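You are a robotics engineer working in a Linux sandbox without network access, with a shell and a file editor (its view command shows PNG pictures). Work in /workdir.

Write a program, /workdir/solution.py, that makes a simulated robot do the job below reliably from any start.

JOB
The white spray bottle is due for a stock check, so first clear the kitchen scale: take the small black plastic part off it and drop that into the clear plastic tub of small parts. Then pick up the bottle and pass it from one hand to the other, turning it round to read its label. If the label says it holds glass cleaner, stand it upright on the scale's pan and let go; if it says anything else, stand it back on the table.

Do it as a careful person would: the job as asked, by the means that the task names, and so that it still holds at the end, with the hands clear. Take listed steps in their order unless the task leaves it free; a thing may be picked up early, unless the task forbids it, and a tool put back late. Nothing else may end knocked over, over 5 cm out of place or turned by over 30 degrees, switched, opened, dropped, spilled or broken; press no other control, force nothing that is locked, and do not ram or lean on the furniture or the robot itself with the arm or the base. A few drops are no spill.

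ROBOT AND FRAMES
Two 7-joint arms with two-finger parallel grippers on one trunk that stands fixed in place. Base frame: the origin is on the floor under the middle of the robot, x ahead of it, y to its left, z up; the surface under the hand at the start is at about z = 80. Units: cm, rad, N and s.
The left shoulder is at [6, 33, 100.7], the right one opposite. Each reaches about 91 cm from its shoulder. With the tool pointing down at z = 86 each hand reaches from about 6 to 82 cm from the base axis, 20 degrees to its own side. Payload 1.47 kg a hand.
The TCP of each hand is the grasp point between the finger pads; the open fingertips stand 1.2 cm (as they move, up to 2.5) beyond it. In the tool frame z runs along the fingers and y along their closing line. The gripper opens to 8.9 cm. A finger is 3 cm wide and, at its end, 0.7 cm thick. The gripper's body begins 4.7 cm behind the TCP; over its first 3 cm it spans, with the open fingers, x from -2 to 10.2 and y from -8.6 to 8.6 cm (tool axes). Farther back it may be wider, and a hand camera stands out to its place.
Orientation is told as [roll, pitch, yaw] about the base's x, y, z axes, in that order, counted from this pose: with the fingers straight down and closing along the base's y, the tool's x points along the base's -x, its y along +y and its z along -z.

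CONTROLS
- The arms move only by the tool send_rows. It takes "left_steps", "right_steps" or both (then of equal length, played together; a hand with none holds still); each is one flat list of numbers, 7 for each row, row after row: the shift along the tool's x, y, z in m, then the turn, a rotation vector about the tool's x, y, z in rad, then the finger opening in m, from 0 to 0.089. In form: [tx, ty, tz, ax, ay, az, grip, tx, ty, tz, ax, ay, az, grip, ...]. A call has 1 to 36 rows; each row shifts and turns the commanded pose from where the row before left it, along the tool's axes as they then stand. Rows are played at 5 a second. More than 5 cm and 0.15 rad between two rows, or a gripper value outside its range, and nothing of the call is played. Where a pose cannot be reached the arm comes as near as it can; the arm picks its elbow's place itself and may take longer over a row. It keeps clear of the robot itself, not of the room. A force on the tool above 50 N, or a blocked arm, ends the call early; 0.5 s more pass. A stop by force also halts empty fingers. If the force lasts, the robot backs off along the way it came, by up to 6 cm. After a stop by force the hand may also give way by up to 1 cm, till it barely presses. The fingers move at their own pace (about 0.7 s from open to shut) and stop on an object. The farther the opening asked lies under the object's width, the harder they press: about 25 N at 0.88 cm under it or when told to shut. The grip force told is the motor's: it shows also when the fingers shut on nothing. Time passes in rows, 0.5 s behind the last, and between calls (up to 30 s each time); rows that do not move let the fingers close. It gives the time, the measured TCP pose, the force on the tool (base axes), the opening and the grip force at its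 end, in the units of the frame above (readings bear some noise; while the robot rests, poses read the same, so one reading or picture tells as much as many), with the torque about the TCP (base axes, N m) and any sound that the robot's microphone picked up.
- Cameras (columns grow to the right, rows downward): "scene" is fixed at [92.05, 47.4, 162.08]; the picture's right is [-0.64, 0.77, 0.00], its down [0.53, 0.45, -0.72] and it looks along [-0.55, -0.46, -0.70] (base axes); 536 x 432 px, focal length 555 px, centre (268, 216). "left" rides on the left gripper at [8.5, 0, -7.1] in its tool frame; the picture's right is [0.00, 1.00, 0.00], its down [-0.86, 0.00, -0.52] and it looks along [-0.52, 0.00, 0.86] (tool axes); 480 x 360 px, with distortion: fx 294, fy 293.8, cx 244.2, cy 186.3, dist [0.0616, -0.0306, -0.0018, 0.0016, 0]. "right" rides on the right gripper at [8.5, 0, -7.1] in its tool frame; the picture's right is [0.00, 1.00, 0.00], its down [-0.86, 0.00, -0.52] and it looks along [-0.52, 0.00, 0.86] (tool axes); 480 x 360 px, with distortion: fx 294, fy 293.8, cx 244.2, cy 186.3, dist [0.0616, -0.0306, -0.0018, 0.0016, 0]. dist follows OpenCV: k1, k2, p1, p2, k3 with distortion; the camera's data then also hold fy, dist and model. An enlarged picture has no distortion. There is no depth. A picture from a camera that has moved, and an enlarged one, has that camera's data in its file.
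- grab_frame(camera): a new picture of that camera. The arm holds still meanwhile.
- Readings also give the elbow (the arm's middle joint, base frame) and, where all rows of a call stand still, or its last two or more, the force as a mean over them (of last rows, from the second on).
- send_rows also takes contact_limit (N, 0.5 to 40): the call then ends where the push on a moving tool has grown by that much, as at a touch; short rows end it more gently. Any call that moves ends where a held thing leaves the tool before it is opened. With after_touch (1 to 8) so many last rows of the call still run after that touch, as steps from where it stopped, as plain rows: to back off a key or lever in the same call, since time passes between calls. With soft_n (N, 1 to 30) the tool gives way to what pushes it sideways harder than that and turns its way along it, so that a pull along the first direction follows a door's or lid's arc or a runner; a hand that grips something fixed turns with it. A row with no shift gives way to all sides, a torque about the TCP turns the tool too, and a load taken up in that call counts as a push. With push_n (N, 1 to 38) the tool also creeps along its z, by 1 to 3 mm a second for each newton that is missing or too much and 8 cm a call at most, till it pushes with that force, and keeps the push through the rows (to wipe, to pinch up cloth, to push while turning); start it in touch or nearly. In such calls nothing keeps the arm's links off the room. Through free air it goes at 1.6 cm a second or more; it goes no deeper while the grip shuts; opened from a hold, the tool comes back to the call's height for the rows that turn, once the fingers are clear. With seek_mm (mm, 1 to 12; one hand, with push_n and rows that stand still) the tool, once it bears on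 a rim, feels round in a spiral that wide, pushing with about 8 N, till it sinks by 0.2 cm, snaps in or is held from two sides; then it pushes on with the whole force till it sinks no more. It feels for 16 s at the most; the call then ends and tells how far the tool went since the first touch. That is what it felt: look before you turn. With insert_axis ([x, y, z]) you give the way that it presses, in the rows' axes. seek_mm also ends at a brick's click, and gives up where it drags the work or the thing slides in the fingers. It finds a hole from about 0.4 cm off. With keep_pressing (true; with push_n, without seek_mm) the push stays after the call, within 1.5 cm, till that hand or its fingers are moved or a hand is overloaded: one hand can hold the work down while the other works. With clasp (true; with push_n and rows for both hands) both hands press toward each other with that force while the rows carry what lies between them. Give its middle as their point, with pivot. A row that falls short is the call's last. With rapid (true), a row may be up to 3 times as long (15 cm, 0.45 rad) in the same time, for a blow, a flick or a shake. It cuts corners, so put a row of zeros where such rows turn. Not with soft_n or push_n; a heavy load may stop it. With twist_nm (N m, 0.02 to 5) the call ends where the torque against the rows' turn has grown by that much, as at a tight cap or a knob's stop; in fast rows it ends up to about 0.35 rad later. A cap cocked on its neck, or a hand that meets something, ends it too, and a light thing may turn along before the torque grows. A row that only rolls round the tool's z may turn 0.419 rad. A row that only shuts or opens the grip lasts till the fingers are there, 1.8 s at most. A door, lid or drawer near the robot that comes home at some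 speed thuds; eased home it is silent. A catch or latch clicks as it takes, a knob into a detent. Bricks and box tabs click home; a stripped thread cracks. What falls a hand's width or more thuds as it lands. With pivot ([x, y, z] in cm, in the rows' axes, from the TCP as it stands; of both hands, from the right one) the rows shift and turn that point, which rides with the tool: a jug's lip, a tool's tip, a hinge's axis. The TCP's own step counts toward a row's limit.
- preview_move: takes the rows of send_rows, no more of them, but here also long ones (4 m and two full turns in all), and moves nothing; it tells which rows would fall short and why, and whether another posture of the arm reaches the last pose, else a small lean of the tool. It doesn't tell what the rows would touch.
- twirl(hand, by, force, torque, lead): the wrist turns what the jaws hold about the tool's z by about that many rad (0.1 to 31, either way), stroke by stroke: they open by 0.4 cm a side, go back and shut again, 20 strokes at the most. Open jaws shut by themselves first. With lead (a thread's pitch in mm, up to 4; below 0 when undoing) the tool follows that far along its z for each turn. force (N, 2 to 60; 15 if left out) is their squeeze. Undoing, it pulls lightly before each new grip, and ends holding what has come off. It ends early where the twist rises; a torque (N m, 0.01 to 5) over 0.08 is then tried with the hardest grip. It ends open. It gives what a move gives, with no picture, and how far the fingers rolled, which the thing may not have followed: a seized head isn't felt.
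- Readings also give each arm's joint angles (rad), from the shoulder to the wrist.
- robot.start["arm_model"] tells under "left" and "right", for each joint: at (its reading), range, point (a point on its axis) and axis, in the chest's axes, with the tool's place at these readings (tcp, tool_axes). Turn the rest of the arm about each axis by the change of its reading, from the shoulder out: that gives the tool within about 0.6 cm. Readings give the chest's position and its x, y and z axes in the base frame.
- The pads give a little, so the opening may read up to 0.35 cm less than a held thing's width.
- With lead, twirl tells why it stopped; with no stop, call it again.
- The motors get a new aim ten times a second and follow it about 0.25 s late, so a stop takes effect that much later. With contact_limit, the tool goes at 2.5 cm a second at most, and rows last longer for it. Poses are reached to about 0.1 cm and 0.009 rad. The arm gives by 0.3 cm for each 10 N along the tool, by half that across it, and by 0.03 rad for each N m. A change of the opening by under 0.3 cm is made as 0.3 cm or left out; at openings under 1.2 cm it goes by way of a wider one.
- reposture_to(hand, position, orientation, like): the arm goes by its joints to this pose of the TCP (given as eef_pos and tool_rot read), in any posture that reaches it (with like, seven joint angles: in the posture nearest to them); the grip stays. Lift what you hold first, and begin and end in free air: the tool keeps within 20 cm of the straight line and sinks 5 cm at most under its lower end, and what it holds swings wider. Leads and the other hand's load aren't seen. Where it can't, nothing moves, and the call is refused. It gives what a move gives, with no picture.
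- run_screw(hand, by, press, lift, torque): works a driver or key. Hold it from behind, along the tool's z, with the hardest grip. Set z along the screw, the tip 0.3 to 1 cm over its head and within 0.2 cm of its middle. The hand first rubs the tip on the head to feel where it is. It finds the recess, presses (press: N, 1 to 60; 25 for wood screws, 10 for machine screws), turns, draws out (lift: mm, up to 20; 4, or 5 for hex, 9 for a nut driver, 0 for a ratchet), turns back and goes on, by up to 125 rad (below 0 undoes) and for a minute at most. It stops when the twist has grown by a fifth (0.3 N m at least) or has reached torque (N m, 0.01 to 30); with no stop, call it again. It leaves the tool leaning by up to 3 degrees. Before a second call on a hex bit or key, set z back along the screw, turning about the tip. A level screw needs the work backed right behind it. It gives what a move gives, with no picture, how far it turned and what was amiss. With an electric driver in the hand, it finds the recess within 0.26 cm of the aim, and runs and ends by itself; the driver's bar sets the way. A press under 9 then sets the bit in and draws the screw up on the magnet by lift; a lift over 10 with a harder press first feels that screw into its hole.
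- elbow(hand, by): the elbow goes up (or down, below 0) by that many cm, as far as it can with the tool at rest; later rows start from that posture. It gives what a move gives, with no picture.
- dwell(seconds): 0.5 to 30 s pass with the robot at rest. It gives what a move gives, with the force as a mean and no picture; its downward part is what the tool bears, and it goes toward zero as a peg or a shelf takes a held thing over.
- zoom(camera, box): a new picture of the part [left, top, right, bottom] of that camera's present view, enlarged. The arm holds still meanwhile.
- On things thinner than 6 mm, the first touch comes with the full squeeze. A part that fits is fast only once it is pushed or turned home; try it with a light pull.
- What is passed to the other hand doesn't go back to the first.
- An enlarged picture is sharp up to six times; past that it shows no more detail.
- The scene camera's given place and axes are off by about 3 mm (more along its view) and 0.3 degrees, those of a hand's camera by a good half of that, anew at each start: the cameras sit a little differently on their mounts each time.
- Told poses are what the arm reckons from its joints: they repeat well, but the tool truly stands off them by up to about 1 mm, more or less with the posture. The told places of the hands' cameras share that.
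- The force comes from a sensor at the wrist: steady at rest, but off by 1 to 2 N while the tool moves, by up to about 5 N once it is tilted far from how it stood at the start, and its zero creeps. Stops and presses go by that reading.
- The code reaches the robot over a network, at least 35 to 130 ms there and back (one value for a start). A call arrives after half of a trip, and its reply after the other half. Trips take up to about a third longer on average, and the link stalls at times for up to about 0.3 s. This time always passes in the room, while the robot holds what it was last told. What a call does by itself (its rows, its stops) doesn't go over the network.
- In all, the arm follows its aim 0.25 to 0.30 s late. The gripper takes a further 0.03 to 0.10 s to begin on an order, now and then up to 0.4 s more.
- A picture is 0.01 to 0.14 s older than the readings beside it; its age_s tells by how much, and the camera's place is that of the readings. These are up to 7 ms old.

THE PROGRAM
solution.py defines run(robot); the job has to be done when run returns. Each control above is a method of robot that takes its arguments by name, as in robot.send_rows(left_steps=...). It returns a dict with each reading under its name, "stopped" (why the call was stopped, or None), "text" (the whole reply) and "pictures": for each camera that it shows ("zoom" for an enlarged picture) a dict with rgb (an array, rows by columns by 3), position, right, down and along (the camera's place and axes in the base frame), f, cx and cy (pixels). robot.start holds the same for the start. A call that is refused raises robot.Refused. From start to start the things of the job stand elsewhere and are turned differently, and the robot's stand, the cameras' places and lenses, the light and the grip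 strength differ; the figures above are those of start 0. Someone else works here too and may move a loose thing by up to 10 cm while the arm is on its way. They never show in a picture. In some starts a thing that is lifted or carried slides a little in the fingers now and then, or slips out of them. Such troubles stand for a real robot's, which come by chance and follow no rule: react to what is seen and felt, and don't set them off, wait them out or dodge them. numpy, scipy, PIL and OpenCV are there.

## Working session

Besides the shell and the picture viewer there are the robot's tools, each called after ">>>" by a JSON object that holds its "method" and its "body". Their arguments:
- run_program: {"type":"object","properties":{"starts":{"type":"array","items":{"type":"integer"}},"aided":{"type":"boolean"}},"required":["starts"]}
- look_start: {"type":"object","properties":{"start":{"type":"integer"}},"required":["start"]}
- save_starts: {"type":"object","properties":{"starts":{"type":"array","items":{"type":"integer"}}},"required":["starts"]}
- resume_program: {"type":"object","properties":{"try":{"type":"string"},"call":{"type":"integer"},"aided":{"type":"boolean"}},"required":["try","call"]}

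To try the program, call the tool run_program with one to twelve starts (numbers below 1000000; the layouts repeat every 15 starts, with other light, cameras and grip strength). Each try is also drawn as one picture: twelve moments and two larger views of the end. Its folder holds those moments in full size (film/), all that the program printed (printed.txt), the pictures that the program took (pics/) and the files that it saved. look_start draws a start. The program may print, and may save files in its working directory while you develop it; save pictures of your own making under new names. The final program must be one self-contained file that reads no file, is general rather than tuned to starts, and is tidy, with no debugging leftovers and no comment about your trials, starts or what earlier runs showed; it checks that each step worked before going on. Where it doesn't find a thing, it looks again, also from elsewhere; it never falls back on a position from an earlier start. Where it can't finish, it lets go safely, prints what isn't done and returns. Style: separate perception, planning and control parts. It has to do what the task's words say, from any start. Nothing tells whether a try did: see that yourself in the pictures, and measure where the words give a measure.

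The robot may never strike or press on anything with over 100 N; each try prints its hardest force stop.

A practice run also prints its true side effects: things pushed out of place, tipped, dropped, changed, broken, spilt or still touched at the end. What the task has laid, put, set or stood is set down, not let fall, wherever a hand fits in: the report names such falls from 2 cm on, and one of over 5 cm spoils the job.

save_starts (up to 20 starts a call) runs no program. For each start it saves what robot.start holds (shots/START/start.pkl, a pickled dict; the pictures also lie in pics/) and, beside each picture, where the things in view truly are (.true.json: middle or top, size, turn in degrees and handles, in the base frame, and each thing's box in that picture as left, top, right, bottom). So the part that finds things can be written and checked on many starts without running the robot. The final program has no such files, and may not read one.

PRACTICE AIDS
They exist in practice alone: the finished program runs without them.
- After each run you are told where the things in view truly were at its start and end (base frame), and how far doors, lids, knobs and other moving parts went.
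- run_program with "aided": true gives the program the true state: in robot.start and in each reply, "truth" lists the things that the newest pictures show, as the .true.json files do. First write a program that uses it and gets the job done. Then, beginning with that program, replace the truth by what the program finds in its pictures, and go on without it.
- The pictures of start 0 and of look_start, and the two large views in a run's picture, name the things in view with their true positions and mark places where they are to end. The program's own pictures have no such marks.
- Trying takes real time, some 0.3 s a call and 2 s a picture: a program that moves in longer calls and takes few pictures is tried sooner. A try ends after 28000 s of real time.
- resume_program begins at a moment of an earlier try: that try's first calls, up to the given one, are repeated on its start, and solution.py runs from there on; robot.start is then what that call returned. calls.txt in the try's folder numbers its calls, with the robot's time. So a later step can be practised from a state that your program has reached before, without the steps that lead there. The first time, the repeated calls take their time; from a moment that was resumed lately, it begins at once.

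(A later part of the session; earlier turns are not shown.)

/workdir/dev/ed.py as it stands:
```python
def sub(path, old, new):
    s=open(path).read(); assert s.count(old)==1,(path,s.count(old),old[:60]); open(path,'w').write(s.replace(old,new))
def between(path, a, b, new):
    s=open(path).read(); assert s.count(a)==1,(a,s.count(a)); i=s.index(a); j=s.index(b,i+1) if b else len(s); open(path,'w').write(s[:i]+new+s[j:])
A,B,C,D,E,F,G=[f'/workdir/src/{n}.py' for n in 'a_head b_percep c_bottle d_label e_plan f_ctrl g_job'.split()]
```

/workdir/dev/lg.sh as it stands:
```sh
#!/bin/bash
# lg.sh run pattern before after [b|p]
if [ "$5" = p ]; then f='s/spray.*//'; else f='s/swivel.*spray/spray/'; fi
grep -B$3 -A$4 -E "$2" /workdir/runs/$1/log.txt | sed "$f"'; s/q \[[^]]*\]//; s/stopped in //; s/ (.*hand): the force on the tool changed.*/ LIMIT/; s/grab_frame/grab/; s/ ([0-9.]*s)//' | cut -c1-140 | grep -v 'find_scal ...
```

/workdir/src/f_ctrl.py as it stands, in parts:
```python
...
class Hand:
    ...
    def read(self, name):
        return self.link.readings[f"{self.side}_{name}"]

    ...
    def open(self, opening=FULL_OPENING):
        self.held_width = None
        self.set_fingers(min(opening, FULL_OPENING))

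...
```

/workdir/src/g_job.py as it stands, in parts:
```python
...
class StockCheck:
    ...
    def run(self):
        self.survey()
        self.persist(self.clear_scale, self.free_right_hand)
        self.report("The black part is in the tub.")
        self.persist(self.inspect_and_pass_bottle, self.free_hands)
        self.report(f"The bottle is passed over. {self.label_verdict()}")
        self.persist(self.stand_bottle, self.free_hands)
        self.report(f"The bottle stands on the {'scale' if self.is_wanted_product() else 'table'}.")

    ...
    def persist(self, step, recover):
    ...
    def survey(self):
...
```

>>> {"method": "run_program", "body": {"starts": [79,82,83,84], "aided": true}}

```text
start 79: the program ran to its end; ended at 53 s after 40 calls; force stops 0; side effects: none; picture: runs/026_start79/film.png
truly, at the start (base frame, cm): swivel housing middle [52.8, -20.2, 82.9], turned 141.0 degrees; plastic tub middle [74.2, 2.3, 82.4], turned -137.0 degrees; spray bottle middle [47.6, 6.8, 93.5], turned -112.0 degrees; kitchen scale pan top [49.8, -15.0, 81.8], turned -90.0 degrees; spray bottle trigger middle [48.9, 10.2, 102.5], turned to -0.0 degrees (shut 0.0, open 20.0); kitchen scale tare button middle [39.4, -20.5, 81.9], slid to -0.0 (shut 0.0, open 0.2); kitchen scale middle [48.0, -15.0, 80.9], turned -90.0 degrees; rechargeable battery middle [60.8, 22.6, 82.8], turned -15.0 degrees; repair form pad middle [62.9, 12.6, 80.3], turned -97.0 degrees; rechargeable battery middle [61.0, 24.8, 82.8], turned -38.0 degrees; rechargeable battery middle [61.1, 26.9, 82.8], turned -61.0 degrees; rechargeable battery middle [61.3, 29.1, 82.8], turned -84.0 degrees; battery rack middle [61.2, 28.0, 80.8], turned -94.0 degrees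; rechargeable battery middle [61.4, 31.2, 82.8], turned -107.0 degrees; lamp driver board middle [62.5, -11.0, 80.9], turned -71.0 degrees
truly, at the end (base frame, cm): swivel housing middle [75.7, 3.2, 81.5], turned 140.0 degrees; plastic tub middle [74.2, 2.3, 82.4], turned -137.0 degrees; spray bottle middle [47.6, 6.8, 93.5], turned -112.0 degrees; kitchen scale pan top [49.8, -15.0, 81.8], turned -90.0 degrees; small screw middle [71.9, 1.0, 80.6], turned 140.0 degrees; small screw middle [72.0, 2.0, 80.6], turned 153.0 degrees; small screw middle [72.9, 0.2, 80.6], turned -174.0 degrees; indicator lens middle [72.8, 2.9, 80.6], turned -140.0 degrees; hinge cap middle [74.7, -0.2, 80.9], turned -145.0 degrees; coil spring middle [74.6, 1.3, 80.8], turned 179.0 degrees; small screw middle [73.9, 2.6, 80.6], turned -135.0 degrees; small nut middle [71.3, 5.3, 80.1], turned -80.0 degrees; lamp driver board middle [62.5, -11.0, 80.9], turned -71.0 degrees; repair form pad middle [62.9, 12.6, 80.3], turned -97.0 degrees; sooted glass fuse middle [69.6, -15.8, 80.3], turned -55.0 degrees; precision screwdriver middle [84.4, -4.2, 80.5], turned -134.0 degrees
truly, parts that move: spray bottle trigger turns from 0 (shut) to 20 (open) degrees: -0 at the start, -0 to -0 on the way, -0 at the end; kitchen scale tare button slides from 0 (shut) to 2 (open) mm: -0 at the start, -0 to -0 on the way, -0 at the end; slotted terminal screw turns from 0 (shut) to 340 (open) degrees: 0 at the start, 0 to 0 on the way, 0 at the end; cross-head terminal screw turns from 0 (shut) to 340 (open) degrees: 0 at the start, 0 to 0 on the way, 0 at the end; bit case lid turns from 0 (shut) to 150 (open) degrees: -0 at the start, -0 to -0 on the way, -0 at the end
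drop at 0.86 [68.4 -0.4 89.9]
Setback: it slipped out of the right hand.

start 82: the program ran to its end; ended at 61 s after 47 calls; force stops 0; side effects: none; picture: runs/026_start82/film.png
truly, at the start (base frame, cm): swivel housing middle [40.0, -14.1, 82.9], turned 13.0 degrees; plastic tub middle [69.2, 2.3, 82.4], turned -137.0 degrees; spray bottle middle [34.9, 11.8, 93.5], turned -84.0 degrees; kitchen scale pan top [44.8, -15.0, 81.8], turned -90.0 degrees; spray bottle trigger middle [34.5, 15.5, 102.5], turned to -0.0 degrees (shut 0.0, open 20.0); kitchen scale tare button middle [34.4, -20.5, 81.9], slid to -0.0 (shut 0.0, open 0.2); rechargeable battery middle [55.8, 22.6, 82.8], turned -15.0 degrees; rechargeable battery middle [56.0, 24.8, 82.8], turned -38.0 degrees; repair form pad middle [57.9, 12.6, 80.3], turned -97.0 degrees; rechargeable battery middle [56.1, 26.9, 82.8], turned -61.0 degrees; kitchen scale middle [43.0, -15.0, 80.9], turned -90.0 degrees; rechargeable battery middle [56.3, 29.1, 82.8], turned -84.0 degrees; battery rack middle [56.2, 28.0, 80.8], turned -94.0 degrees; rechargeable battery middle [56.4, 31.2, 82.8], turned -107.0 degrees; rechargeable battery middle [56.6, 33.4, 82.8], turned -130.0 degrees; lamp driver board middle [57.5, -11.0, 80.9], turned -71.0 degrees
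truly, at the end (base frame, cm): swivel housing middle [70.9, 3.4, 81.5], turned 66.0 degrees; plastic tub middle [69.2, 2.3, 82.4], turned -137.0 degrees; spray bottle middle [34.9, 11.8, 93.5], turned -84.0 degrees; kitchen scale pan top [44.8, -15.0, 81.8], turned -90.0 degrees; small screw middle [66.9, 1.0, 80.6], turned 140.0 degrees; small screw middle [67.0, 2.0, 80.6], turned 153.0 degrees; small screw middle [67.9, 0.2, 80.6], turned -174.0 degrees; indicator lens middle [67.8, 2.9, 80.6], turned -140.0 degrees; hinge cap middle [69.7, -0.1, 80.9], turned -145.0 degrees; coil spring middle [69.6, 1.3, 80.8], turned 179.0 degrees; small screw middle [68.9, 2.6, 80.6], turned -135.0 degrees; small nut middle [66.3, 5.4, 80.1], turned -80.0 degrees; lamp driver board middle [57.5, -11.0, 80.9], turned -71.0 degrees; repair form pad middle [57.9, 12.6, 80.3], turned -97.0 degrees; sooted glass fuse middle [64.6, -15.8, 80.3], turned -55.0 degrees; precision screwdriver middle [79.4, -4.1, 80.5], turned -134.0 degrees
truly, parts that move: spray bottle trigger turns from 0 (shut) to 20 (open) degrees: -0 at the start, -0 to -0 on the way, -0 at the end; kitchen scale tare button slides from 0 (shut) to 2 (open) mm: -0 at the start, -0 to -0 on the way, -0 at the end; slotted terminal screw turns from 0 (shut) to 340 (open) degrees: 0 at the start, 0 to 0 on the way, 0 at the end; cross-head terminal screw turns from 0 (shut) to 340 (open) degrees: 0 at the start, 0 to 0 on the way, 0 at the end; pouch zip slides from 0 (shut) to 110 (open) mm: 0 at the start, 0 to 0 on the way, 0 at the end; bit case lid turns from 0 (shut) to 150 (open) degrees: -0 at the start, -0 to -0 on the way, -0 at the end
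The black part is not between the fingers; looking again.
Setback: it slipped out of the right hand.

start 83: the program ran to its end; ended at 54 s after 40 calls; force stops 0; side effects: none; picture: runs/026_start83/film.png
truly, at the start (base frame, cm): swivel housing middle [52.5, -16.0, 82.9], turned -179.0 degrees; plastic tub middle [79.2, 2.3, 82.4], turned -137.0 degrees; spray bottle middle [51.0, 29.2, 93.5], turned -128.0 degrees; kitchen scale pan top [54.8, -15.0, 81.8], turned -90.0 degrees; spray bottle trigger middle [53.2, 32.1, 102.5], turned to -0.0 degrees (shut 0.0, open 20.0); kitchen scale tare button middle [44.4, -20.5, 81.9], slid to -0.0 (shut 0.0, open 0.2); rechargeable battery middle [65.8, 22.6, 82.8], turned -15.0 degrees; rechargeable battery middle [66.0, 24.8, 82.8], turned -38.0 degrees; rechargeable battery middle [66.1, 26.9, 82.8], turned -61.0 degrees; rechargeable battery middle [66.3, 29.1, 82.8], turned -84.0 degrees; rechargeable battery middle [66.4, 31.2, 82.8], turned -107.0 degrees; rechargeable battery middle [66.6, 33.3, 82.8], turned -130.0 degrees; battery rack middle [66.2, 28.0, 80.8], turned -94.0 degrees; kitchen scale middle [53.0, -15.0, 80.9], turned -90.0 degrees; repair form pad middle [67.9, 12.6, 80.3], turned -97.0 degrees
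truly, at the end (base frame, cm): swivel housing middle [80.1, 2.7, 81.5], turned -161.0 degrees; plastic tub middle [79.4, 2.3, 82.4], turned -136.0 degrees; spray bottle middle [51.0, 29.2, 93.5], turned -128.0 degrees; kitchen scale pan top [54.8, -15.0, 81.8], turned -90.0 degrees; small screw middle [77.1, 0.9, 80.6], turned 141.0 degrees; small screw middle [77.1, 2.0, 80.6], turned 155.0 degrees; small screw middle [78.0, 0.1, 80.6], turned -172.0 degrees; indicator lens middle [77.9, 2.9, 80.6], turned -139.0 degrees; small screw middle [78.3, 2.4, 80.6], turned -132.0 degrees; coil spring middle [79.6, 1.1, 80.8], turned 178.0 degrees; hinge cap middle [79.8, -0.2, 80.9], turned -144.0 degrees; small nut middle [76.3, 5.3, 80.1], turned -80.0 degrees; lamp driver board middle [67.5, -11.0, 80.9], turned -71.0 degrees; wire offcut middle [88.2, 0.3, 80.0], turned -90.0 degrees; repair form pad middle [67.9, 12.6, 80.3], turned -97.0 degrees; precision screwdriver middle [89.4, -4.2, 80.5], turned -134.0 degrees
truly, parts that move: spray bottle trigger turns from 0 (shut) to 20 (open) degrees: -0 at the start, -0 to -0 on the way, -0 at the end; kitchen scale tare button slides from 0 (shut) to 2 (open) mm: -0 at the start, -0 to -0 on the way, -0 at the end; slotted terminal screw turns from 0 (shut) to 340 (open) degrees: 0 at the start, 0 to 0 on the way, 0 at the end; cross-head terminal screw turns from 0 (shut) to 340 (open) degrees: 0 at the start, 0 to 0 on the way, 0 at the end; bit case lid turns from 0 (shut) to 150 (open) degrees: -0 at the start, -0 to -0 on the way, -0 at the end; bit case latch turns from 0 (shut) to 75 (open) degrees: 0 at the start, 0 to 0 on the way, 0 at the end
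drop at 0.91 [76.   1.1 89.9]
Setback: it slipped out of the right hand.

start 84: the program ran to its end; ended at 70 s after 50 calls; force stops 0; side effects: none; picture: runs/026_start84/film.png
truly, at the start (base frame, cm): swivel housing middle [54.7, -24.4, 82.9], turned -87.0 degrees; plastic tub middle [74.2, -2.7, 82.4], turned -137.0 degrees; spray bottle middle [37.0, 12.1, 93.5], turned -48.0 degrees; kitchen scale pan top [49.8, -20.0, 81.8], turned -90.0 degrees; spray bottle trigger middle [34.6, 14.8, 102.5], turned to -0.0 degrees (shut 0.0, open 20.0); kitchen scale tare button middle [39.4, -25.5, 81.9], slid to -0.0 (shut 0.0, open 0.2); kitchen scale middle [48.0, -20.0, 80.9], turned -90.0 degrees; rechargeable battery middle [60.8, 17.6, 82.8], turned -15.0 degrees; rechargeable battery middle [61.0, 19.8, 82.8], turned -38.0 degrees; rechargeable battery middle [61.1, 21.9, 82.8], turned -61.0 degrees; rechargeable battery middle [61.3, 24.1, 82.8], turned -84.0 degrees; rechargeable battery middle [61.4, 26.2, 82.8], turned -107.0 degrees; repair form pad middle [62.9, 7.6, 80.3], turned -97.0 degrees; battery rack middle [61.2, 23.0, 80.8], turned -94.0 degrees
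truly, at the end (base frame, cm): swivel housing middle [75.6, -2.2, 81.4], turned -83.0 degrees; plastic tub middle [74.2, -2.7, 82.4], turned -137.0 degrees; spray bottle middle [37.0, 12.1, 93.5], turned -48.0 degrees; kitchen scale pan top [49.8, -20.0, 81.8], turned -90.0 degrees; small screw middle [71.9, -4.0, 80.6], turned 140.0 degrees; small screw middle [72.0, -3.0, 80.6], turned 153.0 degrees; small screw middle [72.9, -4.8, 80.6], turned -174.0 degrees; indicator lens middle [72.8, -2.1, 80.6], turned -140.0 degrees; hinge cap middle [74.7, -5.2, 80.9], turned -145.0 degrees; coil spring middle [74.5, -3.7, 80.8], turned 179.0 degrees; small screw middle [73.9, -2.4, 80.6], turned -135.0 degrees; small nut middle [71.3, 0.3, 80.1], turned -80.0 degrees; lamp driver board middle [62.5, -16.0, 80.9], turned -71.0 degrees; repair form pad middle [62.9, 7.6, 80.3], turned -97.0 degrees; sooted glass fuse middle [69.6, -20.8, 80.3], turned -55.0 degrees; precision screwdriver middle [84.4, -9.2, 80.5], turned -134.0 degrees
truly, parts that move: spray bottle trigger turns from 0 (shut) to 20 (open) degrees: -0 at the start, -0 to -0 on the way, -0 at the end; kitchen scale tare button slides from 0 (shut) to 2 (open) mm: -0 at the start, -0 to -0 on the way, -0 at the end; slotted terminal screw turns from 0 (shut) to 340 (open) degrees: 0 at the start, 0 to 0 on the way, 0 at the end; cross-head terminal screw turns from 0 (shut) to 340 (open) degrees: 0 at the start, 0 to 0 on the way, 0 at the end; pouch zip slides from 0 (shut) to 110 (open) mm: 0 at the start, 0 to 0 on the way, 0 at the end; bit case lid turns from 0 (shut) to 150 (open) degrees: -0 at the start, -0 to -0 on the way, -0 at the end; bit case latch turns from 0 (shut) to 75 (open) degrees: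 0 at the start, 0 to 0 on the way, 0 at the end
drop at 0.87 [68.8 -5.1 89.9]
Setback: it slipped out of the right hand.
The black part is not between the fingers; looking again.
```

```bash
cd /workdir && for r in 025_start78 025_start81 026_start82 026_start84; do echo == $r; dev/lg.sh $r "not between" 9 5 p | grep -v find_scale; done; dev/lg.sh 026_start82 slipped 4 6 p
```

```text
== 025_start78
7 send r t 13.6 [48.04, -21.94, 117.98]  F [1.0, -0.5, -0.1] w 4.64 
8 send r t 16.1 [39.14, -14.02, 92.53]  F [0.0, 0.0, 0.2] w 4.64 
9 grab right view 4 swivel [39.7, -13.6, 82.9] -111.0 0 
   find_part_on_scale [ 39.85 -13.65  82.45]
10 send r t 18.1 [39.44, -13.96, 87.52]  F [0.1, 0.2, -0.2] w 4.64 
11 send r t 20.0 [39.44, -13.87, 84.59]  F [0.1, 0.1, 0.1] w 4.64 
12 grab right view 5 swivel [47.0, -12.1, 82.9] -106.0 0 
   part_is_at False
PRINT The black part is not between the fingers; looking again.
13 send r t 21.9 [39.37, -13.93, 92.6]  F [0.0, 0.3, -0.2] w 4.64 
14 send r t 23.4 [39.5, -14.0, 92.55]  F [0.3, 0.3, 0.2] w 4.64 
15 grab right view 6 swivel [47.0, -12.1, 82.9] -106.0 0 
   find_part_on_scale [ 47.   -12.3   82.45]
== 025_start81
9 send r t 22.7 [47.96, -22.05, 117.95]  F [-0.6, 0.3, 0.4] w 4.55 
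10 send r t 25.0 [42.78, -21.65, 92.55]  F [-0.3, 0.0, 0.1] w 4.55 
11 grab right view 4 swivel [43.5, -22.0, 82.9] -80.0 0 
   find_part_on_scale [ 43.4  -21.7   82.45]
12 send r t 27.0 [42.95, -21.64, 87.55]  F [-0.2, 0.0, 0.2] w 4.55 
13 send r t 28.8 [42.95, -21.73, 84.64]  F [-0.2, -0.3, 0.2] w 4.55 
14 grab right view 5 swivel [48.7, -19.7, 82.9] -79.0 0 
   part_is_at False
PRINT The black part is not between the fingers; looking again.
15 send r t 30.6 [42.84, -21.67, 92.57]  F [-0.4, -0.1, -0.1] w 4.55 
16 send r t 32.1 [42.94, -21.53, 92.54]  F [-0.2, -0.4, 0.4] w 4.55 
17 grab right view 6 swivel [48.7, -19.7, 82.9] -79.0 0 
   find_part_on_scale [ 48.85 -19.45  82.45]
== 026_start82
7 send r t 12.2 [47.96, -21.98, 117.99]  F [-0.1, 0.1, 0.0] w 4.55 
8 send r t 14.6 [39.31, -14.02, 92.51]  F [0.0, 0.2, 0.1] w 4.55 
9 grab right view 4 swivel [40.0, -14.1, 82.9] 13.0 0 
   find_part_on_scale [ 40.   -14.2   82.45]
10 send r t 16.3 [39.54, -14.5, 87.63]  F [-0.2, 0.0, 0.0] w 4.55 
11 send r t 18.3 [39.58, -14.46, 84.52]  F [-0.2, -0.1, 0.0] w 4.55 
12 grab right view 5 swivel [35.4, -9.3, 82.9] 25.0 0 
   part_is_at False
PRINT The black part is not between the fingers; looking again.
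13 send r t 19.9 [39.52, -14.5, 92.57]  F [-0.1, 0.1, -0.1] w 4.55 
14 send r t 21.3 [39.65, -14.57, 92.56]  F [-0.1, 0.0, -0.1] w 4.55 
15 grab right view 6 swivel [35.4, -9.3, 82.9] 25.0 0 
   find_part_on_scale [35.4  -9.45 82.45]
== 026_start84
24 send r t 36.3 [66.72, -8.01, 90.85]  F [-0.3, -0.1, 0.0] w 4.6 
25 grab right view 7 swivel [65.2, -6.9, 81.0] -90.0 103 
   find_part_on_scale None
   find_fallen_part [65.66 -6.51 80.85]
26 send r t 38.2 [65.67, -7.03, 86.01]  F [-0.5, -0.2, -0.1] w 4.6 
27 send r t 40.1 [65.68, -7.03, 82.94]  F [-0.4, -0.3, 0.0] w 4.6 
28 grab right view 8 swivel [65.2, -6.9, 81.0] -90.0 103 
   part_is_at False
PRINT The black part is not between the fingers; looking again.
29 send r t 41.8 [65.77, -7.01, 90.97]  F [-0.4, 0.0, -0.4] w 4.6 
30 send r t 43.2 [65.93, -6.96, 90.95]  F [-0.5, -0.1, -0.1] w 4.6 
31 grab right view 9 swivel [65.2, -6.9, 81.0] -90.0 103 
   find_part_on_scale None
   part_is_at True
21 send r t 27.9 [35.01, -9.67, 84.63]  F [-0.3, 0.6, 2.5] w 2.31 
22 send r t 29.1 [35.04, -9.89, 88.84]  F [0.0, 0.2, -0.2] w 2.31 
23 send r t 30.9 [44.44, -6.8, 89.3]  F [-0.1, 0.1, 0.2] w 0.0 row 6 (right hand): the held thing left the tool; the commanded pose is now t
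PRINT Setback: it slipped out of the right hand.
24 send r t 31.9 [44.42, -6.8, 90.89]  F [0.1, 0.1, -0.2] w 0.0 
25 send r t 33.7 [44.42, -6.79, 90.87]  F [0.0, 0.2, -0.1] w 4.55 
26 send r t 35.3 [38.2, -11.07, 101.49]  F [0.3, 0.1, 0.0] w 4.55 
27 send r t 36.7 [38.22, -11.06, 101.52]  F [-0.1, 0.1, -0.1] w 8.89 
28 grab right view 9 swivel [44.4, -8.6, 82.9] 66.0 0 
   find_scale [ 43.  -15.   81.8] yaw 0.4 tilt 0.0
```

```bash
cd /workdir && cat > dev/e1.py <<'E'
exec(open('dev/ed.py').read())
sub(G,'''        self.survey()
        self.persist(self.clear''','''        self.persist(self.survey, self.free_hands)
        self.persist(self.clear''')
E
python dev/e1.py && ./build.sh harness
```

```text
2039 solution.py
```

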